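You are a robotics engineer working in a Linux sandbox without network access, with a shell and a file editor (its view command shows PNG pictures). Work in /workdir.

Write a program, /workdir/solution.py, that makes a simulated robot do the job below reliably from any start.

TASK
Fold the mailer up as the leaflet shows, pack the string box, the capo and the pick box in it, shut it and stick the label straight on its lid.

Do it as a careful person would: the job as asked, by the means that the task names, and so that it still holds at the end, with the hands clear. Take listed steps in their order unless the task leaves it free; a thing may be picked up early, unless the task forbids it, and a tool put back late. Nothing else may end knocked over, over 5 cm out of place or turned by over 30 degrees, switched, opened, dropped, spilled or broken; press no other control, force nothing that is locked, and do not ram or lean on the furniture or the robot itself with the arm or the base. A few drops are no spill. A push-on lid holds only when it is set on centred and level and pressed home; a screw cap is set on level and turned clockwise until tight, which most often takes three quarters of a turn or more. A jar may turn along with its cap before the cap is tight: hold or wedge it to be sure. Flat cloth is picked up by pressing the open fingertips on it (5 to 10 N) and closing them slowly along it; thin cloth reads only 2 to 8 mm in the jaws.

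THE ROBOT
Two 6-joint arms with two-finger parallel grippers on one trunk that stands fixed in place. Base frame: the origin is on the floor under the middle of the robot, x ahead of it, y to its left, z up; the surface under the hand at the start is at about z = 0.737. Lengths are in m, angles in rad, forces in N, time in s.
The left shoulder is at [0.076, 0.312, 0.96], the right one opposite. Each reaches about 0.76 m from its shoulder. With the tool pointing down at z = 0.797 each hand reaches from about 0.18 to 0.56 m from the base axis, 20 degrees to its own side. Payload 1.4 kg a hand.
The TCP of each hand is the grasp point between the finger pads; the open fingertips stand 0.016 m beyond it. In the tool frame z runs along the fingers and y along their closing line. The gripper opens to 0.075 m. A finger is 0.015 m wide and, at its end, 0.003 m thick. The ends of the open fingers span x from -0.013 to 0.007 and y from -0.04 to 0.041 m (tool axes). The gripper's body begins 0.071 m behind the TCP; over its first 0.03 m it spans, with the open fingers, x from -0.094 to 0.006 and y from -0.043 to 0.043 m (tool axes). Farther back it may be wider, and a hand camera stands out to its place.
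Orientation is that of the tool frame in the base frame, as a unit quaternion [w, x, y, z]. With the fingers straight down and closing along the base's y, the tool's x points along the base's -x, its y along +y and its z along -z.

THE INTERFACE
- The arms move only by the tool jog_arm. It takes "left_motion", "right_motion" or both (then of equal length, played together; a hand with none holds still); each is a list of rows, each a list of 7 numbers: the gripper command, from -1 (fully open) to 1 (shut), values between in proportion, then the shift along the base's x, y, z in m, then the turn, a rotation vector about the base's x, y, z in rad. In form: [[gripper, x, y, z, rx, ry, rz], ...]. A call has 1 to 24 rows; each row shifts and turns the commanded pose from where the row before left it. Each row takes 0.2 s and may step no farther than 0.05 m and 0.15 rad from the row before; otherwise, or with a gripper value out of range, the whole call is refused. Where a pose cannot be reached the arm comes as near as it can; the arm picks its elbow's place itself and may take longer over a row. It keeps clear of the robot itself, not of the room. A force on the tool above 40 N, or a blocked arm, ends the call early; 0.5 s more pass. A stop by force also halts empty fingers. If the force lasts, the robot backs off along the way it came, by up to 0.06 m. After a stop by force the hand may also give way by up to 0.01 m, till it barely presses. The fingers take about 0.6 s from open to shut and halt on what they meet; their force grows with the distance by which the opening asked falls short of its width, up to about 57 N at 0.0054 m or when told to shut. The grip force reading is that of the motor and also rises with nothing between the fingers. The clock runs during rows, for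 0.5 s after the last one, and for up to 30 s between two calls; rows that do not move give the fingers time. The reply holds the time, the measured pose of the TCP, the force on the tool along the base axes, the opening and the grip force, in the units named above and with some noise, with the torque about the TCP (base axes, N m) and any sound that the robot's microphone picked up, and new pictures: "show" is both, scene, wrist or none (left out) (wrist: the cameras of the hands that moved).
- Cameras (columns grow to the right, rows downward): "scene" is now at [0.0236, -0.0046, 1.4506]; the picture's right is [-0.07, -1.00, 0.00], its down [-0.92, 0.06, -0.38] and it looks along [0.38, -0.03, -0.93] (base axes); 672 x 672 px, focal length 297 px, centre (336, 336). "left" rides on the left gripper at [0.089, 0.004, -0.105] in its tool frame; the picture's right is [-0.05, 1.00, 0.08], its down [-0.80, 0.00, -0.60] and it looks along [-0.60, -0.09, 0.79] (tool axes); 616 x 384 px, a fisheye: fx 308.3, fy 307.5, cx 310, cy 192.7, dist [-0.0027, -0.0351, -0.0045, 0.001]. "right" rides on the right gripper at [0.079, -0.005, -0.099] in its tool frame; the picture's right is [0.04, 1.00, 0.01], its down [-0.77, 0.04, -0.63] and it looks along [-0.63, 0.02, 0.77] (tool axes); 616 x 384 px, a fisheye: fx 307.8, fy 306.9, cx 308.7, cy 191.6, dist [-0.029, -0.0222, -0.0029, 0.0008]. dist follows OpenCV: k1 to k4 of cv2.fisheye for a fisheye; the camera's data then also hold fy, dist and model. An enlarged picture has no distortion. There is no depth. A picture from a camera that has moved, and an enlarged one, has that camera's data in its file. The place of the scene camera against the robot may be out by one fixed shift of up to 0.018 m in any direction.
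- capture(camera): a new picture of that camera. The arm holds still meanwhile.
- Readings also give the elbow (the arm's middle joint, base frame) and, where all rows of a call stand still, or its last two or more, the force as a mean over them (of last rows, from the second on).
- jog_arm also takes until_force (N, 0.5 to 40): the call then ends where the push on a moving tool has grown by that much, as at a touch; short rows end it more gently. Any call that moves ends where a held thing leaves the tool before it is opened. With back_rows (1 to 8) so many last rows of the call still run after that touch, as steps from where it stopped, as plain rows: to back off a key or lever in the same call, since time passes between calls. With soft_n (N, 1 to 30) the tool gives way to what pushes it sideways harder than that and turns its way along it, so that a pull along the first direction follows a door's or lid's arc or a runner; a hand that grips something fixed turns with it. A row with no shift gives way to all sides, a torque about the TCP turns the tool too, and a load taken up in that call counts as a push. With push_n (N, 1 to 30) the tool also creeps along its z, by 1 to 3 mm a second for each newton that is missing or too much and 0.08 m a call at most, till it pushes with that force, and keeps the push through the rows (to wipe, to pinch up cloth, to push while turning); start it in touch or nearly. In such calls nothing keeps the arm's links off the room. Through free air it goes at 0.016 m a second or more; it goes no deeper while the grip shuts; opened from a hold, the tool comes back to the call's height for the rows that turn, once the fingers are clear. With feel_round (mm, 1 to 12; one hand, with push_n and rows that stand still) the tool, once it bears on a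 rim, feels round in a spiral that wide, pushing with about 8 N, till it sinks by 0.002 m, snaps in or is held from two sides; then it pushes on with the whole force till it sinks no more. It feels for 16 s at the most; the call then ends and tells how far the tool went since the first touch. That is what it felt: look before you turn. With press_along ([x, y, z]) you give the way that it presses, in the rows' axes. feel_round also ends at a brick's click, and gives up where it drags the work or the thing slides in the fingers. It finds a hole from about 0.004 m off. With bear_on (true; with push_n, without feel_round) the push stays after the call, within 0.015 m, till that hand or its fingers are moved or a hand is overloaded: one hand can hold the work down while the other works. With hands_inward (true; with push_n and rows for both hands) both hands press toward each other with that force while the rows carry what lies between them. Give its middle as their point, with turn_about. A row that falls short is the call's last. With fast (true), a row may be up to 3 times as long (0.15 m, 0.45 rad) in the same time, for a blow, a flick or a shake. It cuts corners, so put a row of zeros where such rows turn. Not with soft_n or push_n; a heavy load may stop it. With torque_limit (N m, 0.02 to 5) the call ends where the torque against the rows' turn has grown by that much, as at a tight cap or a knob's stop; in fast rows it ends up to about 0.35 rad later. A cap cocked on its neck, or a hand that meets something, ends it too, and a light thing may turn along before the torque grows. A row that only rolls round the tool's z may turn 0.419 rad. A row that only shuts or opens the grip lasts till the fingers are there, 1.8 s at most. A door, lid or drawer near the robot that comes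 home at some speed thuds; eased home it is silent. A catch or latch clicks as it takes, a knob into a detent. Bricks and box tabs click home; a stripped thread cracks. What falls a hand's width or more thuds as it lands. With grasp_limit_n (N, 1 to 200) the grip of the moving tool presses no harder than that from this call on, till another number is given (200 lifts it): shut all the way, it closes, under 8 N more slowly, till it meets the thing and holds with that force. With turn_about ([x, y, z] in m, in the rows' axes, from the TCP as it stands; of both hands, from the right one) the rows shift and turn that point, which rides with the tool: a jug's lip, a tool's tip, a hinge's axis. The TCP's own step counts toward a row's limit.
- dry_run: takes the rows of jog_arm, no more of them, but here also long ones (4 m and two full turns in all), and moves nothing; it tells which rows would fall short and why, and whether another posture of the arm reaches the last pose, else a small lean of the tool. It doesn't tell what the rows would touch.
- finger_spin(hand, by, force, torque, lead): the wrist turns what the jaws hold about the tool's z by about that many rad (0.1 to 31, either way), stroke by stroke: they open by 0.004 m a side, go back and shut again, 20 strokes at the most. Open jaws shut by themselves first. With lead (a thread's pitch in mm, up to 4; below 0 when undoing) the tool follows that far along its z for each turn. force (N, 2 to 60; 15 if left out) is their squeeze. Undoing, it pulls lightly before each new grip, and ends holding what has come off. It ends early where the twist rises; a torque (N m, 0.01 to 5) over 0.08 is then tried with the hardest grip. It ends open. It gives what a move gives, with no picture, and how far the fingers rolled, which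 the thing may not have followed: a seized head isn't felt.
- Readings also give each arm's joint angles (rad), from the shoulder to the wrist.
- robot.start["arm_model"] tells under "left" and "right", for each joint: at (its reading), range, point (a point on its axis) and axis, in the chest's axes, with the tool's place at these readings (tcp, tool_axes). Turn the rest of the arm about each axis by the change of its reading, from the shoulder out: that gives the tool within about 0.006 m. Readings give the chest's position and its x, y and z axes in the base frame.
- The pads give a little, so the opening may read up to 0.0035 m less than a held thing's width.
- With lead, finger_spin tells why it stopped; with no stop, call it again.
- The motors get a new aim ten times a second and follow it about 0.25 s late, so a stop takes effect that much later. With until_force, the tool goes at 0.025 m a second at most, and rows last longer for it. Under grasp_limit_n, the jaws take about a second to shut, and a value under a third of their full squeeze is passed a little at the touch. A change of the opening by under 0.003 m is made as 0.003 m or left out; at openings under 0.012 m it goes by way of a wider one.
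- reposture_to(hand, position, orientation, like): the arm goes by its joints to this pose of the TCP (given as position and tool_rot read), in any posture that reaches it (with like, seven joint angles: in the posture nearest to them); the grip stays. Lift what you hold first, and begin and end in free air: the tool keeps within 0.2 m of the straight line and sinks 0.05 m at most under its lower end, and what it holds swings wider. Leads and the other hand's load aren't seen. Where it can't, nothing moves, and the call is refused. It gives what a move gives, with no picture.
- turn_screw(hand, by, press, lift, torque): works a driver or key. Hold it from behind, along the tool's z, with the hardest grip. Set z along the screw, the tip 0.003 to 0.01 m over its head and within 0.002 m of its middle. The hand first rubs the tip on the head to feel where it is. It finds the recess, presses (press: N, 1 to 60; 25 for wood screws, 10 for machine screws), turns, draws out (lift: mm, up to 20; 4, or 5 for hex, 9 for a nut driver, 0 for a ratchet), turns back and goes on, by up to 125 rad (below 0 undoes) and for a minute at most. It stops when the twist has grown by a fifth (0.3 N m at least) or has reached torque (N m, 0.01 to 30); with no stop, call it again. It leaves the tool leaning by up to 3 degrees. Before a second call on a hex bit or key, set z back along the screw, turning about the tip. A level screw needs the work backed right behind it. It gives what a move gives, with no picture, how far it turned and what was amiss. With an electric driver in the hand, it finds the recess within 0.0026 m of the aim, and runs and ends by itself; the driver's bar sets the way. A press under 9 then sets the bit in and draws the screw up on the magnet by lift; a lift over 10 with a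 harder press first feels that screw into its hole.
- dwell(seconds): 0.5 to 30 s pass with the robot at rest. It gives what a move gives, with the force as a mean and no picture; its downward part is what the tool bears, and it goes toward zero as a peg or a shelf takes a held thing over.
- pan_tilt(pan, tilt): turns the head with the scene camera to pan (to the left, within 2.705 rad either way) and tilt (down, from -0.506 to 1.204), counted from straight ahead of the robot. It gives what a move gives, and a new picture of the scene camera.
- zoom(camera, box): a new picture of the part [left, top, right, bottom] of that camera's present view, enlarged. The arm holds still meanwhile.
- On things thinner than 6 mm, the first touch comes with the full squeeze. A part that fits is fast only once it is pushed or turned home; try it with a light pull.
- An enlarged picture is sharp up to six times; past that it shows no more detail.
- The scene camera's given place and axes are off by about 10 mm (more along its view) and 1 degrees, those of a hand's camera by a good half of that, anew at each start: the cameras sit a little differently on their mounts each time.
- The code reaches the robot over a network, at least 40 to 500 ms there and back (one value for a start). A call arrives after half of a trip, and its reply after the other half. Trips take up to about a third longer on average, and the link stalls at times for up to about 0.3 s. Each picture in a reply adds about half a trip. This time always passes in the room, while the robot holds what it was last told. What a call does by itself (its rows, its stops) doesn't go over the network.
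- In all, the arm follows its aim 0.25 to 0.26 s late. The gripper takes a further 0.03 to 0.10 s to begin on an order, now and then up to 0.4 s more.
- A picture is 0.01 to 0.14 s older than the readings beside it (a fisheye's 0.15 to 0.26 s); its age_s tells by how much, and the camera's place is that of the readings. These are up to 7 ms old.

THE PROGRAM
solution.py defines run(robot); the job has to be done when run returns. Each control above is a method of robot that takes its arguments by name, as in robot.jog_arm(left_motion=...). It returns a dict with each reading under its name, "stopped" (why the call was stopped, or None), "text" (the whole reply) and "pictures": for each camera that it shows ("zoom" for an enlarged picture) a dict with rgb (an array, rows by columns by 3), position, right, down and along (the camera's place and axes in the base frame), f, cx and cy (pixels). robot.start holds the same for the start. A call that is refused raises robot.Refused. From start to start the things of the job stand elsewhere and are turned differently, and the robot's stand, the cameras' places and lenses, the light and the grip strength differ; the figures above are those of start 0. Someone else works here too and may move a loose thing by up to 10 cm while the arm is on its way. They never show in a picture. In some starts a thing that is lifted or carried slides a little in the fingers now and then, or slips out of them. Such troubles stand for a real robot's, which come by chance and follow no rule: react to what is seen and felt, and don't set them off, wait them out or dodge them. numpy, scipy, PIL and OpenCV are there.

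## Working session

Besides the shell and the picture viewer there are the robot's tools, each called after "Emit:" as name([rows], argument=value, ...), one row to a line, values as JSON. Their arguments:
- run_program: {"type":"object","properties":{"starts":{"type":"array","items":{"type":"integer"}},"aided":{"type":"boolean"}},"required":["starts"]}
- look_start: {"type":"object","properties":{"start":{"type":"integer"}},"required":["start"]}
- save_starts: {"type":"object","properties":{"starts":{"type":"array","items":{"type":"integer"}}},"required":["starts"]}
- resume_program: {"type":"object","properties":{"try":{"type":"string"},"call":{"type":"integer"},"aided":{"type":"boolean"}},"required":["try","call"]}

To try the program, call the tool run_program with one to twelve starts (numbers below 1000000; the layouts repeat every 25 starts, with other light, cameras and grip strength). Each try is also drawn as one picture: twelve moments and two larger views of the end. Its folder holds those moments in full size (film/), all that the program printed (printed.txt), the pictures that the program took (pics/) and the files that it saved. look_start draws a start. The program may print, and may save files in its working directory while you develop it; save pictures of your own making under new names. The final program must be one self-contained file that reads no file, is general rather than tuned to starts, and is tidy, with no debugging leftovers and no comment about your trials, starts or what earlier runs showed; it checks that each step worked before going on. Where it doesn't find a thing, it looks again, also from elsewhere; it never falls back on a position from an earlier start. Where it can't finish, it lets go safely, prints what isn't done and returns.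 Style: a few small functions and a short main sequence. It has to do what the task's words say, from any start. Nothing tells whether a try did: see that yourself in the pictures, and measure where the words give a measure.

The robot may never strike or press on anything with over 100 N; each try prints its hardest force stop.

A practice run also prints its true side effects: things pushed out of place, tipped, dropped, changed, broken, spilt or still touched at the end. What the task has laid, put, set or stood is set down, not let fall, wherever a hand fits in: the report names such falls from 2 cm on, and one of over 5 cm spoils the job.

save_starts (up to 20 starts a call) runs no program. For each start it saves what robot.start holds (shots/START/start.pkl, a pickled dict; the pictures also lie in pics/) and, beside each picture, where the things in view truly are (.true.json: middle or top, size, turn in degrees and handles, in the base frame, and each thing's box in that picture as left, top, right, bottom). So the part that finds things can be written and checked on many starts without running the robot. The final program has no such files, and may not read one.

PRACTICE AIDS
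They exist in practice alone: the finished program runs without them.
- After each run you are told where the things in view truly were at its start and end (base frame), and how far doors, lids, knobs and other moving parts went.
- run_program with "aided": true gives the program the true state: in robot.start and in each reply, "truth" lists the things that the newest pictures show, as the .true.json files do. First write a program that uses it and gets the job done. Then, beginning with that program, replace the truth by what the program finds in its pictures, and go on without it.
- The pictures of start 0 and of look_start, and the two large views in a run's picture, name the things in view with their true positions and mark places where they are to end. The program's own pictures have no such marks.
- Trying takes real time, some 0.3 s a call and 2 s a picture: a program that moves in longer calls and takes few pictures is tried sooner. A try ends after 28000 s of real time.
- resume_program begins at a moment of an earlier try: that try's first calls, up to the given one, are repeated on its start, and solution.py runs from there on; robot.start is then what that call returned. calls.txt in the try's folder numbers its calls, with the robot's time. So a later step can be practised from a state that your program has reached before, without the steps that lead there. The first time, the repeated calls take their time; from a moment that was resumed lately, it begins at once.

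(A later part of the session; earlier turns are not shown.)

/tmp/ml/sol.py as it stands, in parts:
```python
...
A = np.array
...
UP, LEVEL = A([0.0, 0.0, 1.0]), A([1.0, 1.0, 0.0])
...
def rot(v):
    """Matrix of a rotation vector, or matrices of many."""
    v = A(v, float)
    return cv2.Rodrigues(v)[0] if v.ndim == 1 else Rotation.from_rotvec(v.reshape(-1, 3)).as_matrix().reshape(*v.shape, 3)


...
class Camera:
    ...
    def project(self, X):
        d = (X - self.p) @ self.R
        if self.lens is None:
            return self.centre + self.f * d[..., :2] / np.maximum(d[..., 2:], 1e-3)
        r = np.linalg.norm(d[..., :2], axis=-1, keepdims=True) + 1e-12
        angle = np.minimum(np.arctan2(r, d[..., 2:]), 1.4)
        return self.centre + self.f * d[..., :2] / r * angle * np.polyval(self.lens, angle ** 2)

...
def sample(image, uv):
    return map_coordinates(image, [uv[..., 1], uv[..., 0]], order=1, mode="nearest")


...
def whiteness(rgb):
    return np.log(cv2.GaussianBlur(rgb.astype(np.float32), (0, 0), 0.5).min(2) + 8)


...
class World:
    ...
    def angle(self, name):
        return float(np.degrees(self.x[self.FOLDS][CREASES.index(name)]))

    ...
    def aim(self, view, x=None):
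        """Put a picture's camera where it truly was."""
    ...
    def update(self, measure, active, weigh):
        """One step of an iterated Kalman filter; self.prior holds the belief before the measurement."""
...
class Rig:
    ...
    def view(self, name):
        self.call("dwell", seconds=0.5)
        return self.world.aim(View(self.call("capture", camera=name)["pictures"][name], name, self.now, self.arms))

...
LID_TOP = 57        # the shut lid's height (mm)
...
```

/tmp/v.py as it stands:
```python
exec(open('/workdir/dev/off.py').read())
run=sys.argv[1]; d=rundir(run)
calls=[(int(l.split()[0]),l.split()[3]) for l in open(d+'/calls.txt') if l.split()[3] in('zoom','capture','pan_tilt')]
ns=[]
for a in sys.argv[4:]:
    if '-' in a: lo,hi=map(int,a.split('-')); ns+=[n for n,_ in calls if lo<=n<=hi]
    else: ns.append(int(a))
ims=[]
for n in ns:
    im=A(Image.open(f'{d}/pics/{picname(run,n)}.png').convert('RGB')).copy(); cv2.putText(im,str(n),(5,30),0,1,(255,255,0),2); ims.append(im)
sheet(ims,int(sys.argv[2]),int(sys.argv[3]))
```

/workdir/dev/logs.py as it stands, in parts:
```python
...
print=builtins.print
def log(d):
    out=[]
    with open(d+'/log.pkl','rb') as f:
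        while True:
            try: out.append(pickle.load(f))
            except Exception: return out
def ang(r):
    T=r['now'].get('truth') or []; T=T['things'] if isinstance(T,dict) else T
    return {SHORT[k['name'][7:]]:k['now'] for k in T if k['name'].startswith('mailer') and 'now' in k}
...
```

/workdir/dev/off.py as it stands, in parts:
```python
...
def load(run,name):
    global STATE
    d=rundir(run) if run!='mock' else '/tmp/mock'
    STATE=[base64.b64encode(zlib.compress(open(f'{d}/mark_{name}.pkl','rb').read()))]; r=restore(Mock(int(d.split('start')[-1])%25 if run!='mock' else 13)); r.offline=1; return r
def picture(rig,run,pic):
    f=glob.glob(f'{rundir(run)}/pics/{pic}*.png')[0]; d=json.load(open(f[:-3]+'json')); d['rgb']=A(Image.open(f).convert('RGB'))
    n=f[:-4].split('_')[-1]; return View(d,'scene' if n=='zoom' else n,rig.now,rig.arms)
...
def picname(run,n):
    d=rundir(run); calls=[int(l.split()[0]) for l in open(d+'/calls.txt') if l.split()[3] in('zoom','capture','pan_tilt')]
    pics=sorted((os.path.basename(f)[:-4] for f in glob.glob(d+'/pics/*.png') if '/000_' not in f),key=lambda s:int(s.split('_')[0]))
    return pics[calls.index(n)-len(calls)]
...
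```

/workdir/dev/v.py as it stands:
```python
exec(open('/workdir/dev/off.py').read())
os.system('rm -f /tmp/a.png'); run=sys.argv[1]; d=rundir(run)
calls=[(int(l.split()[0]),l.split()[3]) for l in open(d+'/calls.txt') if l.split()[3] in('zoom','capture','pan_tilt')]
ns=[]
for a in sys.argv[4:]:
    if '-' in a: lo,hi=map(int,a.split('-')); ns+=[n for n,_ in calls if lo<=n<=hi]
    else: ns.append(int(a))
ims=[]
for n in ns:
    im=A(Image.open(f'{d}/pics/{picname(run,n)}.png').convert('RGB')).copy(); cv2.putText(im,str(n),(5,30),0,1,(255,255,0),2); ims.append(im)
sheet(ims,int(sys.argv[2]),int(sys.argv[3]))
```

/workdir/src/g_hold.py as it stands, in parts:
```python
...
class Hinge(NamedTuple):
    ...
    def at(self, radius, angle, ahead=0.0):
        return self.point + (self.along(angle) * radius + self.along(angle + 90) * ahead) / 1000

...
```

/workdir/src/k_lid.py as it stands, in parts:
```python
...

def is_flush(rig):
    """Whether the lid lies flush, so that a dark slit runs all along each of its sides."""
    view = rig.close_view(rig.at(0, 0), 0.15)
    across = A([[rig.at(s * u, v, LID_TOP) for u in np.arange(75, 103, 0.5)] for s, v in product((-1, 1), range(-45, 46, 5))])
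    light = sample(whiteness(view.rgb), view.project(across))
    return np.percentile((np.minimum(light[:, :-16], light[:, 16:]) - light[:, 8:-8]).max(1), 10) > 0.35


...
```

```bash
cd /workdir && cat > /tmp/r3.py <<'E'
exec(open('/workdir/dev/logs.py').read())
for d in sorted(sum((glob.glob(f'/workdir/runs/{a}_*') for a in sys.argv[1:]),[])):
    if not os.path.exists(d+'/log.pkl'): continue
    L=log(d); TT={}
    for k,r in enumerate(L):
        t=r['now'].get('truth') or []; t=t['things'] if isinstance(t,dict) else t
        by=[b.split(':')[0] for b in r['by']]
        if by[-1]=='peel_label' and r['control']=='jog_arm' and r['now']['right_finger_gap']<.003 and L[k-1]['now']['right_finger_gap']>.02:
            lab=[v for n,v in TT.items() if n.startswith('label') and 'feeder' not in n and 'centre' in v][0]
            R=rot(UP*np.radians(lab['yaw'])); c=A(lab['centre'])
            f=lambda p:np.round((p-c)@R*1000,1)
            z=r['goal']['right'][1][:,2]
            print(d[14:],r['n'],'before',f(L[k-1]['pose']['right'][0]),'goal',f(L[k-1]['goal']['right'][0]),'after',f(r['pose']['right'][0]),'z',np.round(z@R,2),'trim',np.round(L[k-1]['trim']['right']@R*1000),(r['now']['stopped'] or '')[30:130])
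        for x in t: TT[x['name']]=x
print([ (n,{a:b for a,b in v.items() if a!='box'}) for n,v in TT.items() if 'label' in n])
E
python3 /tmp/r3.py 118 120 121 124; sed -n 97,106p src/f_find.py; sed -n 1,11p src/f_find.py; sed -n 36,60p src/f_find.py
```

```text
118_start13 653 before [ -1.3 -30.6   3. ] goal [ -1.5 -30.9   3.6] after [ -0.2 -22.4  10.6] z [-0.   0.8 -0.6] trim [-1. -1. -3.] 
118_start20 758 before [ -2.2 -30.7   4.6] goal [ -1.6 -31.4   4.7] after [ -2.3 -27.    9.8] z [-0.   0.8 -0.6] trim [ 1.  1. -2.] 
118_start3 770 before [ -1.8 -31.1   4. ] goal [ -1.8 -31.5   4.1] after [ -4.  -21.4  16.6] z [ 0.   0.8 -0.6] trim [ 2. -1. -4.] 
120_start54 784 before [ -1.  -29.7   5.9] goal [ -0.5 -30.1   4.9] after [ -0.3 -31.9   1.4] z [ 0.   0.5 -0.9] trim [0. 0. 0.] 
120_start66 825 before [ -0.2 -29.5   2.2] goal [ -0.4 -29.5   3.6] after [  0.4 -17.8  14. ] z [-0.   0.8 -0.6] trim [-1.  1. -1.] 
120_start67 1074 before [ -2.3 -30.4   5.7] goal [ -1.9 -30.2   5.8] after [ -0.5 -23.7  15.5] z [ 0.   0.7 -0.8] trim [-1.  3.  0.]  the force on the tool passed its limit at 44 N (the readings are from after the stop); the commande
120_start67 1088 before [ -1.7 -29.5   5.8] goal [ -2.6 -29.6   5.8] after [ -1.7 -24.1  11.3] z [ 0.   0.7 -0.8] trim [0. 0. 0.] 
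120_start73 850 before [ -2.2 -29.8   5.8] goal [ -1.9 -29.3   6.4] after [ -0.7 -18.   13.9] z [-0.   0.7 -0.8] trim [ 0.  2. -1.] 
120_start8 798 before [ -2.4 -32.9   3.8] goal [ -1.9 -31.8   4.6] after [ -1.8 -24.8  12.7] z [-0.   0.8 -0.6] trim [0. 0. 0.] 
121_start54 764 before [ -2.3 -30.6   4.1] goal [ -2.1 -30.9   3.8] after [  0.8 -21.4  13.3] z [ 0.5  0.6 -0.6] trim [-0.  2. -1.] 
121_start60 654 before [ -0.3 -31.7   4.7] goal [ -0.4 -31.9   4.8] after [  1.4 -21.5  13. ] z [ 0.   0.8 -0.6] trim [0. 2. 0.] 
121_start61 723 before [ -0.3 -30.7   5.2] goal [ -0.9 -30.    4.4] after [ -1.3 -20.9  12.2] z [ 0.4  0.7 -0.6] trim [0. 0. 0.] 
121_start71 728 before [ -1.6 -29.4   3.2] goal [ -0.8 -29.6   4.3] after [ -4.2 -22.   11.2] z [-0.   0.8 -0.6] trim [-2.  0.  1.] 
121_start77 803 before [ -2.5 -31.4   4.6] goal [ -1.9 -31.3   4.4] after [ -2.5 -28.   11.2] z [ 0.   0.8 -0.6] trim [ 1.  1. -2.] 
121_start84 740 before [ -1.6 -32.5   6.7] goal [ -1.6 -32.6   5.3] after [ -2.5 -23.8  14.2] z [-0.   0.8 -0.6] trim [0. 0. 0.] 
121_start89 897 before [ -1.2 -30.7   5. ] goal [ -0.8 -31.2   4.2] after [ -1.5 -28.3   8.7] z [-0.   0.8 -0.6] trim [ 1.  0. -2.] 
121_start90 689 before [  0.1 -31.3   6. ] goal [ -0.1 -32.2   5. ] after [ -0.  -28.5   6.7] z [-0.   0.8 -0.6] trim [-0.  1.  1.] 
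121_start99 991 before [ -0.6 -32.5   5.5] goal [ -0.9 -33.5   4.6] after [ -1.4 -22.8   9.8] z [ 0.   0.8 -0.6] trim [0. 2. 0.] 
124_start100 766 before [ -3.1 -30.    4.7] goal [ -2.3 -29.7   4.3] after [ -2.  -25.1   8.8] z [ 0.   0.8 -0.6] trim [-0.  1. -1.] 
124_start101 829 before [ -0.9 -32.8   3.6] goal [ -0.  -32.5   4.7] after [ -2.1 -25.4  12.4] z [ 0.   0.8 -0.6] trim [ 1.  0. -2.] 
124_start102 952 before [ -1.3 -29.9   4.5] goal [ -1.7 -30.8   4.6] after [ -0.4 -29.2  11.7] z [ 0.   0.8 -0.6] trim [-0.  1. -3.]  the force on the tool passed its limit at 40 N (the readings are from after the stop); the commande
124_start102 1018 before [ -3.6 -31.8   3.2] goal [ -2.7 -31.5   3.6] after [ -2.1 -25.8   6.5] z [ 0.3  0.8 -0.6] trim [ 1.  1. -1.] 
124_start103 843 before [ -2.4 -32.5   5. ] goal [ -2.4 -32.3   4.8] after [ -3.9 -28.4   9.2] z [ 0.   0.8 -0.6] trim [ 0.  3. -1.] 
124_start105 848 before [ -2.5 -31.6   5.7] goal [ -1.5 -32.3   5.3] after [ -2.  -28.3  10. ] z [ 0.   0.8 -0.6] trim [-2.  1.  0.] 
124_start106 831 before [ -1.8 -31.5   5.1] goal [ -2.1 -32.3   3.9] after [ -1.1 -29.1   8.1] z [ 0.   0.8 -0.6] trim [-1. -1.  2.] 
124_start107 745 before [  0.4 -29.7   5.4] goal [  0.3 -29.6   4.6] after [ -1.4 -23.7  11.6] z [-0.   0.8 -0.6] trim [-1.  2.  1.] 
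124_start109 746 before [ -0.8 -33.7   5.4] goal [ -0.9 -34.2   4.8] after [ -1.4 -29.7   9.1] z [ 0.   0.8 -0.6] trim [ 1.  1. -1.] 
124_start112 768 before [ -1.2 -30.4   4.7] goal [ -1.  -30.9   4.7] after [ -1.7 -25.7   9.9] z [-0.   0.8 -0.6] trim [ 1.  4. -2.] 
124_start113 707 before [ -0.2 -30.8   4.4] goal [ -0.7 -30.7   4.1] after [  1.9 -19.5  17.9] z [ 0.   0.8 -0.6] trim [0. 1. 1.] 
124_start117 890 before [ -1.8 -31.1   4.6] goal [ -1.3 -31.8   5.1] after [ -0.2 -27.   13.8] z [ 0.   0.8 -0.6] trim [-2.  1.  0.]  the force on the tool passed its limit at 40 N (the readings are from after the stop); the commande
124_start117 922 before [ -1.6 -32.    5.3] goal [ -1.6 -31.9   4.8] after [ -0.8 -27.6   9.5] z [ 0.3  0.8 -0.6] trim [-0.  1.  2.] 
124_start122 893 before [ -1.9 -30.3   5.8] goal [ -1.5 -31.4   5. ] after [ -1.7 -26.    7.3] z [ 0.   0.8 -0.6] trim [-0.  3. -1.] 
[('label', {'name': 'label', 'centre': [0.362, -0.077, 0.798], 'size': [0.06, 0.09, 0.0], 'yaw': -86.0, 'tilt': 2, 'foot_top_z': [0.796, 0.8]}), ('label feeder', {'name': 'label feeder', 'centre': [0.596, -0.065, 0.78], 'size': [0.12, 0.118, 0.075], 'yaw': -78.0, 'tilt': 0, 'foot_top_z': [0.742, 0.817]})]
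    return Block(middle + rot(UP * yaw) @ [0.5, 0, 0], rot(UP * yaw), A([0.5, length, 0.3]))


def note_label(rig, label):
    rig.obstacles["label"] = label
    rig.obstacles["feeder"] = Block(label.middle + label.axes @ [0.038, 0, -0.037], label.axes, A([0.06, 0.061, 0.037]))
    free = max(0.24, (label.middle - TRUNK_TOP[0]) @ label.axes[:, 1])
    rig.obstacles["room"] = Block(label.middle - label.axes @ [0, free + 0.5, 0], label.axes, A([1, 0.5, 0.23]))


# ---------------------------------------------------------------- finding things

TABLE = 0.74        # the table's height, to within 0.015 m
LABEL_HEIGHT = 0.0744
# The things to pack: size, and weights of log red, green and blue whose least sum marks the colour.
ITEMS = {"string box": ((0.086, 0.043, 0.020), [(1, -1, 0), (0.6, 0, -0.6)]),
         "pick box": ((0.055, 0.038, 0.020), [(-1, 1, 0), (0, 1, -1)]),
         "capo": ((0.070, 0.040, 0.022), [(-1, 0, 1), (0, -1, 1)])}
NAME_FIELD = A([0.885, 0.455])      # the share of their length and width that the white field on top takes up


def find_rectangles(view, image, size, centre, far):
    """The level rectangles of about this size, around centre and at its height, that are bright in an image; the plainest first."""
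    step = max(far / 400, size[1] / 100)
    grid = centre + np.stack(np.meshgrid(*[np.arange(-far, far, step)] * 2, 0), -1)[:, :, 0]
    uv, found = view.project(grid), []
    plan = np.where(view.sees(uv), sample(image, uv), image.min())
    for level in np.arange(np.percentile(image, 20), plan.max(), 0.03):
        for outline in cv2.findContours((plan > level).astype(np.uint8), cv2.RETR_LIST, cv2.CHAIN_APPROX_SIMPLE)[0]:
            if not 0.7 < -cv2.contourArea(outline, True) * step ** 2 / np.prod(size) < 1.5:
                continue
            corner = outline.min((0, 1)) - 1
            solid = cv2.fillPoly(np.zeros(np.ptp(outline, (0, 1))[::-1] + 3, np.uint8), [outline - corner], 1)
            solid = np.argwhere(cv2.morphologyEx(solid, cv2.MORPH_OPEN, disc(size[1] / 4 / step)).T) + corner
            (x, y), (a, b), yaw = cv2.minAreaRect(solid if len(solid) else corner[None])
            sides = A([max(a, b), min(a, b), 0]) * step
            if np.abs(sides[:2] / size - 1).max() < 0.17 and len(solid) > 0.9 * (a + 0.5) * (b + 0.5):
                found.append(Block(grid[0, 0] + [x * step, y * step, 0], rot(UP * rad((yaw + 90 * (a >= b)) % 180 - 90)), sides / 2))
    groups = {tuple(k for k, b in enumerate(found) if np.linalg.norm(b.middle - a.middle) < size[1] / 2) for a in found}
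    return [found[group[len(group) // 2]] for group in sorted(groups, key=len, reverse=True) if len(group) > 2]


def find_label(view, centre, far):
    return next(iter(find_rectangles(view, whiteness(view.rgb), (0.09, 0.06), centre + UP * LABEL_HEIGHT, far)), None)
```

```bash
cd /workdir && python3 - <<'E'
exec(open('/workdir/dev/logs.py').read())
for d,a,b in (('124_start117',884,925),('124_start113',700,712)):
  last=None
  for r in log('runs/'+d):
    if a<=r['n']<=b:
        t=r['now'].get('truth') or []; t=t['things'] if isinstance(t,dict) else t
        s=[{k:v for k,v in x.items() if k!='box'} for x in t if 'label' in x['name']]
        if s and s!=last: print(r['n'],r['control'],r['by'][-2:],s); last=s
E
sed -n 890p runs/124_start117/calls.txt | cut -c1-700; sed -n 891p runs/124_start117/calls.txt | cut -c1-700; python3 dev/v.py 124_start117 2 800 887 919
```

```text
884 zoom ['look:1208', 'close_view:996'] [{'name': 'label', 'centre': [0.452, -0.309, 0.807], 'size': [0.06, 0.09, 0.0], 'yaw': -91.0, 'tilt': 0, 'foot_top_z': [0.806, 0.808]}, {'name': 'label feeder', 'centre': [0.49, -0.31, 0.769], 'size': [0.12, 0.118, 0.075], 'yaw': -91.0, 'tilt': 0, 'foot_top_z': [0.732, 0.807]}]
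890 jog_arm ['stick_label:2201', 'peel_label:2183'] [{'name': 'label', 'centre': [0.461, -0.309, 0.816], 'size': [0.06, 0.09, 0.0], 'yaw': -92.0, 'tilt': 0, 'foot_top_z': [0.807, 0.825]}, {'name': 'label feeder', 'centre': [0.49, -0.31, 0.769], 'size': [0.12, 0.118, 0.075], 'yaw': -91.0, 'tilt': 0, 'foot_top_z': [0.732, 0.807]}]
891 jog_arm ['persist:1514', 'draw_back:1329'] [{'name': 'label', 'centre': [0.458, -0.309, 0.807], 'size': [0.06, 0.09, 0.0], 'yaw': -92.0, 'tilt': 0, 'foot_top_z': [0.807, 0.807]}, {'name': 'label feeder', 'centre': [0.49, -0.31, 0.769], 'size': [0.12, 0.118, 0.075], 'yaw': -91.0, 'tilt': 0, 'foot_top_z': [0.732, 0.807]}]
899 jog_arm ['move_mailer:1410', 'travel:966'] [{'name': 'label', 'centre': [0.458, -0.309, 0.807], 'size': [0.06, 0.09, 0.0], 'yaw': -92.0, 'tilt': 0, 'foot_top_z': [0.807, 0.807]}]
913 jog_arm ['park:976', 'travel:966'] [{'name': 'label', 'centre': [0.458, -0.309, 0.807], 'size': [0.06, 0.09, 0.0], 'yaw': -92.0, 'tilt': 0, 'foot_top_z': [0.807, 0.807]}, {'name': 'label feeder', 'centre': [0.49, -0.31, 0.769], 'size': [0.12, 0.118, 0.075], 'yaw': -91.0, 'tilt': 0, 'foot_top_z': [0.732, 0.807]}]
922 jog_arm ['stick_label:2201', 'peel_label:2183'] [{'name': 'label', 'centre': [0.46, -0.309, 0.815], 'size': [0.06, 0.09, 0.0], 'yaw': -92.0, 'tilt': 0, 'foot_top_z': [0.807, 0.824]}, {'name': 'label feeder', 'centre': [0.49, -0.31, 0.769], 'size': [0.12, 0.118, 0.075], 'yaw': -91.0, 'tilt': 0, 'foot_top_z': [0.732, 0.807]}]
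923 jog_arm ['stick_label:2201', 'peel_label:2184'] [{'name': 'label', 'centre': [0.452, -0.309, 0.887], 'size': [0.06, 0.09, 0.0], 'yaw': -91.0, 'tilt': 42, 'foot_top_z': [0.858, 0.916]}, {'name': 'label feeder', 'centre': [0.49, -0.31, 0.769], 'size': [0.12, 0.118, 0.075], 'yaw': -91.0, 'tilt': 0, 'foot_top_z': [0.732, 0.807]}]
925 jog_arm ['stick_label:2204', 'travel:966'] [{'name': 'label', 'centre': [0.472, -0.079, 0.889], 'size': [0.06, 0.09, 0.0], 'yaw': -68.0, 'tilt': 46, 'foot_top_z': [0.857, 0.92]}]
700 zoom ['look:1208', 'close_view:996'] [{'name': 'label', 'centre': [0.572, -0.274, 0.825], 'size': [0.06, 0.09, 0.0], 'yaw': -74.0, 'tilt': 0, 'foot_top_z': [0.824, 0.825]}]
701 jog_arm ['peel_label:2179', 'travel:966'] [{'name': 'label', 'centre': [0.572, -0.274, 0.825], 'size': [0.06, 0.09, 0.0], 'yaw': -74.0, 'tilt': 0, 'foot_top_z': [0.824, 0.825]}, {'name': 'label feeder', 'centre': [0.608, -0.264, 0.787], 'size': [0.12, 0.118, 0.075], 'yaw': -74.0, 'tilt': 0, 'foot_top_z': [0.75, 0.825]}]
707 jog_arm ['stick_label:2201', 'peel_label:2183'] [{'name': 'label', 'centre': [0.584, -0.272, 0.837], 'size': [0.06, 0.09, 0.0], 'yaw': -73.0, 'tilt': 14, 'foot_top_z': [0.825, 0.85]}, {'name': 'label feeder', 'centre': [0.608, -0.264, 0.787], 'size': [0.12, 0.118, 0.075], 'yaw': -74.0, 'tilt': 0, 'foot_top_z': [0.75, 0.825]}]
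708 jog_arm ['stick_label:2201', 'peel_label:2184'] [{'name': 'label', 'centre': [0.569, -0.274, 0.903], 'size': [0.06, 0.09, 0.0], 'yaw': -73.0, 'tilt': 42, 'foot_top_z': [0.873, 0.932]}, {'name': 'label feeder', 'centre': [0.608, -0.264, 0.787], 'size': [0.12, 0.118, 0.075], 'yaw': -74.0, 'tilt': 0, 'foot_top_z': [0.75, 0.825]}]
710 jog_arm ['stick_label:2204', 'travel:966'] [{'name': 'label', 'centre': [0.451, -0.006, 0.904], 'size': [0.06, 0.09, 0.0], 'yaw': -67.0, 'tilt': 47, 'foot_top_z': [0.871, 0.936]}]
711 jog_arm ['persist:1509', 'stick_label:2205'] [{'name': 'label', 'centre': [0.451, -0.006, 0.85], 'size': [0.06, 0.09, 0.0], 'yaw': -67.0, 'tilt': 47, 'foot_top_z': [0.817, 0.882]}]
712 jog_arm ['stick_label:2206', 'settle:881'] [{'name': 'label', 'centre': [0.452, -0.006, 0.849], 'size': [0.06, 0.09, 0.0], 'yaw': -67.0, 'tilt': 46, 'foot_top_z': [0.817, 0.881]}]
890 1704.5 s jog_arm
891 1706.9 s jog_armTraceback (most recent call last):
  File "/workdir/dev/v.py", line 10, in <module>
    im=A(Image.open(f'{d}/pics/{picname(run,n)}.png').convert('RGB')).copy(); cv2.putText(im,str(n),(5,30),0,1,(255,255,0),2); ims.append(im)
                                ~~~~~~~^^^^^^^
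  File "<string>", line 44, in picname
ValueError: 919 is not in list
```

View /tmp/a.png

```text
The path /tmp/a.png does not exist. Please provide a valid path.
```

```bash
cd /workdir && grep -E "capture|zoom" runs/124_start117/calls.txt | tail -12 | tr '\n' ';'; python3 dev/v.py 124_start117 2 800 887 918
```

```text
887 1700.8 s capture;896 1714.8 s zoom;897 1715.7 s zoom;898 1715.9 s zoom;900 1726.9 s zoom;914 1745.9 s zoom;917 1752.5 s capture;924 1762.5 s zoom;938 1793.5 s zoom;939 1794.3 s zoom;940 1794.6 s zoom;950 1837.7 s zoom;Traceback (most recent call last):
  File "/workdir/dev/v.py", line 10, in <module>
    im=A(Image.open(f'{d}/pics/{picname(run,n)}.png').convert('RGB')).copy(); cv2.putText(im,str(n),(5,30),0,1,(255,255,0),2); ims.append(im)
                                ~~~~~~~^^^^^^^
  File "<string>", line 44, in picname
ValueError: 918 is not in list
```

View /tmp/a.png

```text
The path /tmp/a.png does not exist. Please provide a valid path.
```

```bash
cd /workdir && python3 dev/v.py 124_start117 2 800 887 917
```

```text
(no output)
```

View /tmp/a.png

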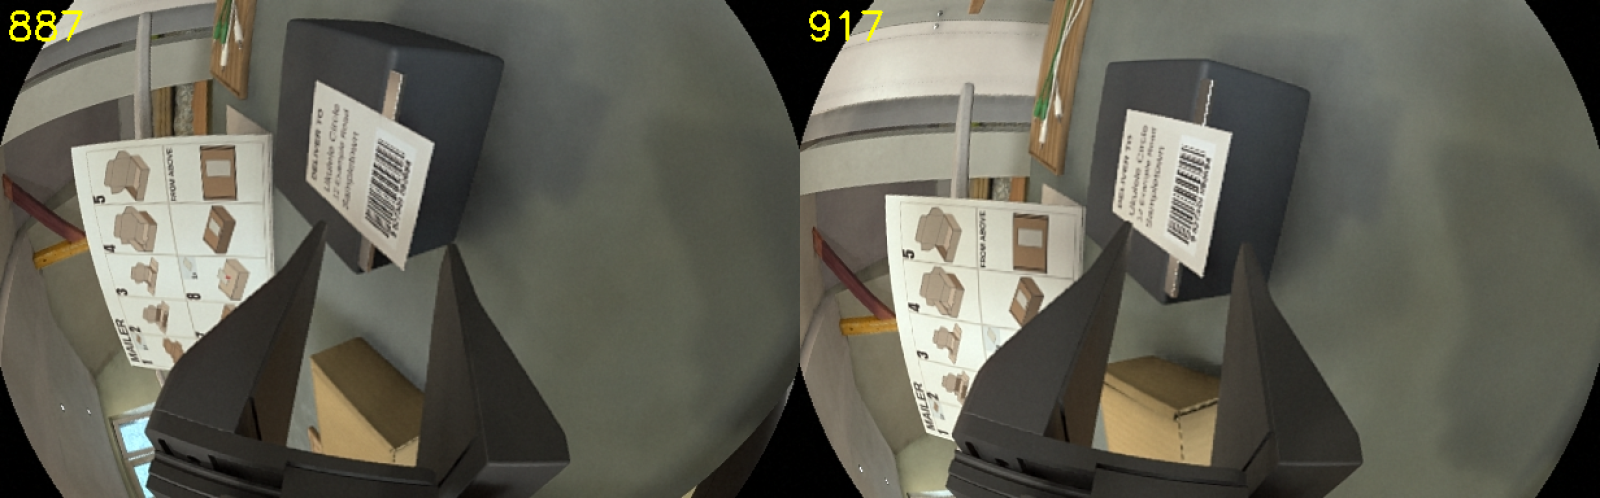

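```bash
cd /workdir && sed -n 1,80p dev/off.py | cut -c1-250; sed -n 171,201p src/f_find.py
```

```text
"""offline: load src + dbg, restore a mark, load a picture as a View"""
import sys,glob,json,pickle,zlib,base64,os
sys.path.insert(0,'/workdir'); sys.path.insert(0,'/workdir/dev')
from PIL import Image
from m import rundir
from mock import Mock
exec(compile(''.join(open(f).read()+'\n' for f in sorted(glob.glob('/workdir/src/*.py')))+open('/workdir/dev/dbg.py').read(),'all','exec'))
def load(run,name):
    global STATE
    d=rundir(run) if run!='mock' else '/tmp/mock'
    STATE=[base64.b64encode(zlib.compress(open(f'{d}/mark_{name}.pkl','rb').read()))]; r=restore(Mock(int(d.split('start')[-1])%25 if run!='mock' else 13)); r.offline=1; return r
def picture(rig,run,pic):
    f=glob.glob(f'{rundir(run)}/pics/{pic}*.png')[0]; d=json.load(open(f[:-3]+'json')); d['rgb']=A(Image.open(f).convert('RGB'))
    n=f[:-4].split('_')[-1]; return View(d,'scene' if n=='zoom' else n,rig.now,rig.arms)
def mockrig(n):
    rig=RIG[0]=Rig(Mock(n)); rig.stage=''; mock_bearings(rig); return rig
def records(run):
    out=[]
    with open(rundir(run)+'/data.pkl','rb') as f:
        while True:
            try: out.append(dict(pickle.load(f),run=run))
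            except EOFError: return out
def stage(rig,r):
    rig.now.update(r['now']); rig.world.x,rig.world.P=r['x'].copy(),r['P'].copy(); rig.n=r['n']; v=rig.world.aim(picture(rig,r['run'],picname(r['run'],r['n'])))
    if v.name=='scene' and not os.environ.get('NOBD'):
        h=head_of(rig,r['run']); v.card=h.card; v.room=cv2.remap(h.room,((np.stack(np.meshgrid(*map(np.arange,v.rgb.shape[1::-1])),-1)-v.centre)/v.f*h.f+h.centre).astype(np.float32),None,cv2.INTER_LINEAR)
    return v
HEADS={}
def head_of(rig,run):
    if run in HEADS: return HEADS[run]
    d=rundir(run); m=sorted(int(f.split('_')[-1][:-4]) for f in glob.glob(d+'/mark_*'))[1]; keep=RIG[0],dict(TRUTH); r=load(run,m); RIG[0]=keep[0]; TRUTH.update(keep[1])
    calls=[l.split() for l in open(d+'/calls.txt')][:m]
    ref=picname(run,[int(c[0]) for c in calls if c[3]=='capture'][-1])
    if 'scene' in ref: h=picture(r,run,ref)
    else:
        h=picture(r,run,picname(run,[int(c[0]) for c in calls if c[3]=='pan_tilt'][-1])); w=picture(r,run,picname(run,m))
        uv=(np.stack(np.meshgrid(*map(np.arange,h.rgb.shape[1::-1])),-1)-h.centre)/h.f*w.f+w.centre; ins=w.sees(uv,0)
        h.rgb=np.where(ins[...,None],cv2.remap(w.rgb,uv.astype(np.float32),None,cv2.INTER_LINEAR),h.rgb)
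    r.view=lambda n:h; h.blank=cv2.resize(r.world.sketch(h)[..., 0], h.rgb.shape[1::-1]); note_colours(r)
    HEADS.clear(); HEADS[run]=r.head; return r.head
def picname(run,n):
    d=rundir(run); calls=[int(l.split()[0]) for l in open(d+'/calls.txt') if l.split()[3] in('zoom','capture','pan_tilt')]
    pics=sorted((os.path.basename(f)[:-4] for f in glob.glob(d+'/pics/*.png') if '/000_' not in f),key=lambda s:int(s.split('_')[0]))
    return pics[calls.index(n)-len(calls)]
def sheet(ims,cols,w):
    ims=[cv2.resize(i,(w,i.shape[0]*w//i.shape[1]),interpolation=cv2.INTER_AREA) for i in ims]; h=max(i.shape[0] for i in ims)
    M=np.zeros((h*-(-len(ims)//cols),w*cols,3),np.uint8)
    for k,i in enumerate(ims): M[k//cols*h:k//cols*h+i.shape[0],k%cols*w:k%cols*w+w]=i if i.ndim==3 else i[...,None]
    Image.fromarray(M).save('/tmp/a.png')
def get_bearings(rig):
    """Find everything and learn the errors of the arms and cameras, over again if the blank does not stay where it was."""
    for _ in range(3):
        rig.world = World(rig.arms)
        find_blank(rig)
        survey(rig)
        if all(calibrate(rig, hand) for hand in HANDS):
            rig.park()
            if rig.world.see(rig.close_view(rig.at(0, 60), 0.29)):
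                rig.world.reset(slice(None), rig.world.x, 0)
                rig.world.fix(lid=0, tuck=0, wingL=0, wingR=0)
                note_colours(rig)
                return survey(rig)
    raise Trouble("the cameras do not agree on where the blank lies")


def look(rig, *searches):
    """Find the mailer again with the head's camera. Each search holds, for some creases, the angles to choose from."""
    world, start = rig.world, rig.world.x.copy()
    for least, far, swing in ((0.53, 120, 1.2), (0.5, 280, 1.2), (0.45, 280, 0.6), (0.33, 0, 0)):
        if world.find(rig.close_view(rig.at(0, 50, 30), 0.275), *searches, least=least):
            return
        world.x = start.copy()
        if far > 200:
            world.locked.pop("lid", None)
        if far:
            rig.park(swing)
            view = rig.close_view(rig.at(0, 50, 30), 0.25 + far / 1000)
            walls = [{name: range(0, 101, 3)} for name in ("front", "back", "lid") if name not in world.locked and far > 200]
            world.find(view, *walls, *searches, slides=list(world.likely_slides(view, far)))
    raise Trouble("the mailer is not to be made out")
```

```bash
cd /workdir && cat > /tmp/r4.py <<'E'
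exec(open('/workdir/dev/logs.py').read())
def measure(rig,view):
    across = A([[rig.at(s * u, v, LID_TOP) for u in np.arange(75, 103, 0.5)] for s, v in product((-1, 1), range(-45, 46, 5))])
    light = sample(whiteness(view.rgb), view.project(across))
    m=(np.minimum(light[:, :-16], light[:, 16:]) - light[:, 8:-8]).max(1)
    return np.percentile(m, 10), m
for d in sorted(sum((glob.glob(f'/workdir/runs/{a}_*') for a in sys.argv[1:]),[])):
    if not os.path.exists(d+'/log.pkl'): continue
    run=d[14:]; T={}; out=''; rig=None
    for r in log(d):
        T.update(ang(r)); by=[b.split(':')[0] for b in r['by']]
        if r['control']=='zoom' and (by[-2] in('is_on','is_flush','_is_flush','stick_label')):
            if rig is None: rig=load(run,max(int(f.split('_')[-1][:-4]) for f in glob.glob(d+'/mark_*') if int(f.split('_')[-1][:-4])<r['n']))
            rig.now.update(r['now']); rig.world.x=r['x'].copy()
            v=rig.world.aim(picture(rig,run,picname(run,r['n'])))
            if T['lid']>60: out+=f" | {by[-2][-5:]} y{rig.at(0,0)[1]:.2f} lid{T['lid']:.0f}: {measure(rig,v)[0]:.2f}"
            else: out+=f" | L{T['lid']:.0f}~{rig.world.angle('lid'):.0f} T{T['tuck']:.0f}~{rig.world.angle('tuck'):.0f}: {measure(rig,v)[0]:.2f}"
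    print(run.replace('_start','/'),out[:260])
E
python3 /tmp/r4.py 120 121 124
```

```text
120/54  | is_on y-0.13 lid91: 0.98 | is_on y-0.13 lid91: 0.97 | is_on y-0.13 lid91: 0.97 | is_on y-0.13 lid91: 1.04 | is_on y-0.13 lid91: 0.97
120/60 
120/61 
120/66  | is_on y0.03 lid91: 1.41 | is_on y0.03 lid91: 1.41 | label y0.03 lid91: 0.97 | is_on y0.03 lid91: 1.50
120/67  | L35~90 T61~90: 0.04 | L36~90 T61~90: 0.03 | L36~90 T60~90: 0.06 | L36~90 T60~90: 0.04 | L36~90 T60~90: 0.03 | L36~90 T60~90: 0.06 | L36~90 T60~90: 0.15 | L56~90 T49~90: 0.05 | L56~90 T49~90: 0.07 | L56~90 T49~90: 0.06 | L56~90 T49~90: 0.03 | is_on y-0.07 li
120/69 
120/71 
120/72 
120/73  | is_on y-0.02 lid91: 1.50 | label y-0.07 lid91: 0.79 | is_on y-0.07 lid91: 0.87
120/8  | is_on y0.02 lid91: 1.47 | label y0.02 lid91: 1.25 | is_on y0.02 lid91: 1.45
121/54  | L8~11 T98~94: 0.04 | flush y-0.14 lid91: 0.88 | is_on y-0.14 lid91: 0.89 | label y-0.19 lid91: 0.45 | is_on y-0.19 lid91: 0.56
121/60  | L23~24 T80~80: 0.11 | flush y-0.01 lid91: 1.36 | is_on y-0.01 lid91: 1.31 | label y-0.00 lid91: 1.11 | is_on y-0.00 lid91: 1.18
121/61  | L20~19 T80~97: 0.04 | flush y-0.01 lid91: 1.19 | is_on y-0.01 lid91: 1.15 | label y-0.16 lid91: 0.58 | is_on y-0.16 lid91: 0.63
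121/67 
121/69  | L9~13 T96~90: 0.04 | L28~29 T94~97: -0.02 | L29~30 T96~96: -0.04 | L55~56 T95~91: 0.07 | L56~56 T57~71: 0.04 | L55~56 T55~75: 0.07 | L55~56 T54~68: 0.03 | L55~56 T54~68: 0.04
121/71  | L18~19 T94~101: 0.08 | flush y0.01 lid91: 1.14 | is_on y0.01 lid91: 1.15 | label y-0.00 lid91: 0.87 | is_on y-0.00 lid90: 0.99
121/72 
121/77  | L11~14 T96~89: 0.09 | flush y0.06 lid91: 1.15 | is_on y0.06 lid91: 1.17 | label y0.03 lid81: 0.10 | is_on y0.03 lid91: 1.11
121/84  | L9~12 T94~98: -0.02 | flush y0.04 lid91: 1.21 | is_on y0.04 lid91: 1.21 | is_on y-0.00 lid90: 1.04
121/89  | L12~15 T98~99: 0.03 | flush y0.11 lid91: 1.36 | is_on y0.11 lid91: 1.28 | label y0.05 lid91: 0.96 | is_on y0.05 lid91: 0.99
121/90  | L11~15 T98~96: 0.23 | flush y-0.00 lid91: 1.28 | is_on y-0.00 lid91: 1.31 | label y-0.00 lid91: 1.18 | is_on y-0.00 lid91: 1.31
121/99  | L21~22 T78~80: 0.04 | flush y-0.02 lid91: 1.03 | is_on y-0.02 lid91: 1.00 | label y-0.02 lid91: 0.96 | is_on y-0.02 lid91: 1.02
124/100  | L29~32 T46~48: 0.01 | L29~32 T45~112: 0.03 | L24~24 T100~96: 0.02 | flush y-0.00 lid90: 1.15 | is_on y-0.00 lid90: 1.14 | L58~90 T100~90: 0.08 | is_on y-0.00 lid65: 0.07
124/101  | L16~18 T97~104: 0.21 | flush y0.06 lid91: 1.32 | is_on y0.06 lid91: 1.25 | label y0.07 lid78: 0.11 | is_on y0.07 lid76: 0.15
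124/102  | L12~15 T97~103: 0.16 | L55~56 T97~87: 0.07 | L38~38 T103~103: 0.02 | L52~51 T103~96: 0.03 | L57~56 T102~93: 0.04 | L55~56 T102~93: 0.05 | flush y0.13 lid90: 1.25 | is_on y0.13 lid90: 1.25 | is_on y0.07 lid90: 1.22 | label y-0.21 lid90: 0.04 | L58~90 T102~90
124/103  | L9~12 T96~104: -0.00 | flush y0.00 lid91: 1.37 | is_on y0.00 lid91: 1.38 | label y-0.14 lid90: 1.34 | is_on y-0.14 lid89: 1.14
124/105  | L19~19 T82~97: 0.06 | flush y-0.00 lid91: 1.65 | is_on y-0.00 lid91: 1.60 | label y-0.00 lid91: 1.22 | is_on y-0.00 lid91: 1.57
124/106  | L27~28 T45~46: 0.03 | L20~21 T101~85: 0.04 | L22~24 T104~103: 0.06 | flush y-0.02 lid90: 1.35 | is_on y-0.02 lid90: 1.47 | label y0.01 lid89: 0.83 | is_on y0.01 lid90: 0.93
124/107  | L14~16 T97~102: 0.02 | flush y0.02 lid91: 1.16 | is_on y0.02 lid91: 1.09 | label y0.03 lid91: 1.12 | is_on y0.03 lid91: 1.15
124/109  | L10~15 T97~89: 0.11 | flush y0.02 lid91: 1.12 | is_on y0.02 lid91: 1.09 | label y-0.00 lid91: 0.70 | is_on y-0.00 lid90: 0.81
124/112  | L11~15 T94~91: 0.03 | flush y0.05 lid91: 1.70 | is_on y0.05 lid91: 1.70 | label y-0.01 lid71: 0.06 | is_on y-0.01 lid90: 0.08
124/113  | L10~13 T97~106: 0.05 | flush y0.00 lid91: 1.96 | is_on y0.00 lid91: 1.96 | label y0.00 lid91: 0.94 | is_on y0.00 lid89: 1.12
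124/117  | L14~17 T95~112: 0.16 | flush y0.00 lid91: 1.33 | is_on y0.00 lid91: 1.33 | is_on y-0.00 lid91: 1.19 | label y-0.06 lid91: 0.65 | is_on y-0.06 lid91: 0.71
124/122  | L10~12 T77~78: -0.02 | flush y-0.06 lid91: 1.97 | is_on y-0.06 lid91: 1.92 | is_on y-0.06 lid91: 1.91 | label y-0.06 lid91: 1.49 | is_on y-0.06 lid91: 1.87
```

```bash
cd /workdir && cat > /tmp/r5.py <<'E'
exec(open('/tmp/r4.py').read().split('for d in')[0])
res=[]
for d in sorted(sum((glob.glob(f'/workdir/runs/{a}_*') for a in sys.argv[1:]),[])):
    if not os.path.exists(d+'/log.pkl'): continue
    run=d[14:]; T={}; out=''; rig=None
    for r in log(d):
        a=ang(r); T.update(a); by=[b.split(':')[0] for b in r['by']]
        if r['control']=='zoom' and (by[-2] in('is_on','is_flush','_is_flush','stick_label')):
            if rig is None: rig=load(run,max(int(f.split('_')[-1][:-4]) for f in glob.glob(d+'/mark_*') if int(f.split('_')[-1][:-4])<r['n']))
            rig.now.update(r['now']); rig.world.x=r['x'].copy()
            v=rig.world.aim(picture(rig,run,picname(run,r['n']))); m=measure(rig,v)[1].reshape(2,-1)
            res.append((run,r['n'],by[-2],rig.at(0,0)[:2].round(2),T['lid'],np.percentile(m,10,1).round(2),np.percentile(m,50,1).round(2)))
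print('flush, worst'); [print(x) for x in sorted([x for x in res if x[4]>88.5],key=lambda x:x[5].min())[:10]]
print('open, best'); [print(x) for x in sorted([x for x in res if x[4]<88.5],key=lambda x:-x[5].max())[:10]]
E
python3 /tmp/r5.py 120 121 124
```

```text
flush, worst
('124_start102', 1020, 'stick_label', array([ 0.4, -0.2]), 89.7, array([1.7, 0. ], dtype=float32), array([1.8, 1.2], dtype=float32))
('124_start112', 786, 'is_on', array([ 0.5, -0. ]), 90.2, array([1.1, 0.1], dtype=float32), array([1.4, 0.2], dtype=float32))
('121_start54', 766, 'stick_label', array([ 0.5, -0.2]), 90.9, array([1. , 0.4], dtype=float32), array([1.6, 0.5], dtype=float32))
('121_start54', 784, 'is_on', array([ 0.5, -0.2]), 90.6, array([1. , 0.5], dtype=float32), array([1.3, 0.6], dtype=float32))
('121_start61', 725, 'stick_label', array([ 0.4, -0.2]), 91.0, array([1. , 0.6], dtype=float32), array([1.1, 0.7], dtype=float32))
('121_start61', 742, 'is_on', array([ 0.4, -0.2]), 91.0, array([0.9, 0.6], dtype=float32), array([1. , 0.7], dtype=float32))
('124_start117', 924, 'stick_label', array([ 0.5, -0.1]), 90.9, array([1.1, 0.6], dtype=float32), array([1.2, 0.7], dtype=float32))
('124_start109', 748, 'stick_label', array([ 0.4, -0. ]), 90.8, array([1.1, 0.7], dtype=float32), array([1.3, 0.7], dtype=float32))
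('124_start117', 939, 'is_on', array([ 0.5, -0.1]), 90.8, array([1. , 0.7], dtype=float32), array([1.1, 0.8], dtype=float32))
('120_start73', 852, 'stick_label', array([ 0.5, -0.1]), 91.0, array([1.4, 0.8], dtype=float32), array([1.5, 0.9], dtype=float32))
open, best
('124_start101', 848, 'is_on', array([0.5, 0.1]), 76.1, array([1.1, 0.1], dtype=float32), array([1.7, 0.7], dtype=float32))
('121_start77', 805, 'stick_label', array([0.5, 0. ]), 81.2, array([1. , 0.1], dtype=float32), array([1.1, 0.3], dtype=float32))
('124_start100', 768, 'stick_label', array([ 0.5, -0. ]), 58.3, array([1. , 0.1], dtype=float32), array([1.4, 0.2], dtype=float32))
('124_start101', 833, 'stick_label', array([0.5, 0.1]), 77.8, array([0.9, 0.1], dtype=float32), array([1.5, 0.4], dtype=float32))
('124_start112', 770, 'stick_label', array([ 0.5, -0. ]), 71.2, array([0.6, 0. ], dtype=float32), array([0.9, 0.2], dtype=float32))
('120_start67', 1106, 'is_on', array([ 0.4, -0.1]), 69.3, array([0.5, 0. ], dtype=float32), array([0.8, 0.1], dtype=float32))
('124_start102', 1038, 'is_on', array([ 0.4, -0.2]), 57.5, array([0.4, 0. ], dtype=float32), array([0.6, 0. ], dtype=float32))
('120_start67', 993, 'is_on', array([ 0.3, -0.1]), 35.9, array([0.1, 0.3], dtype=float32), array([0.4, 0.9], dtype=float32))
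('120_start67', 976, 'is_on', array([0.4, 0. ]), 35.1, array([0. , 0.3], dtype=float32), array([0.1, 0.6], dtype=float32))
('124_start103', 774, 'is_flush', array([ 0.3, -0. ]), 9.3, array([-0. ,  0.3], dtype=float32), array([0. , 0.4], dtype=float32))
```

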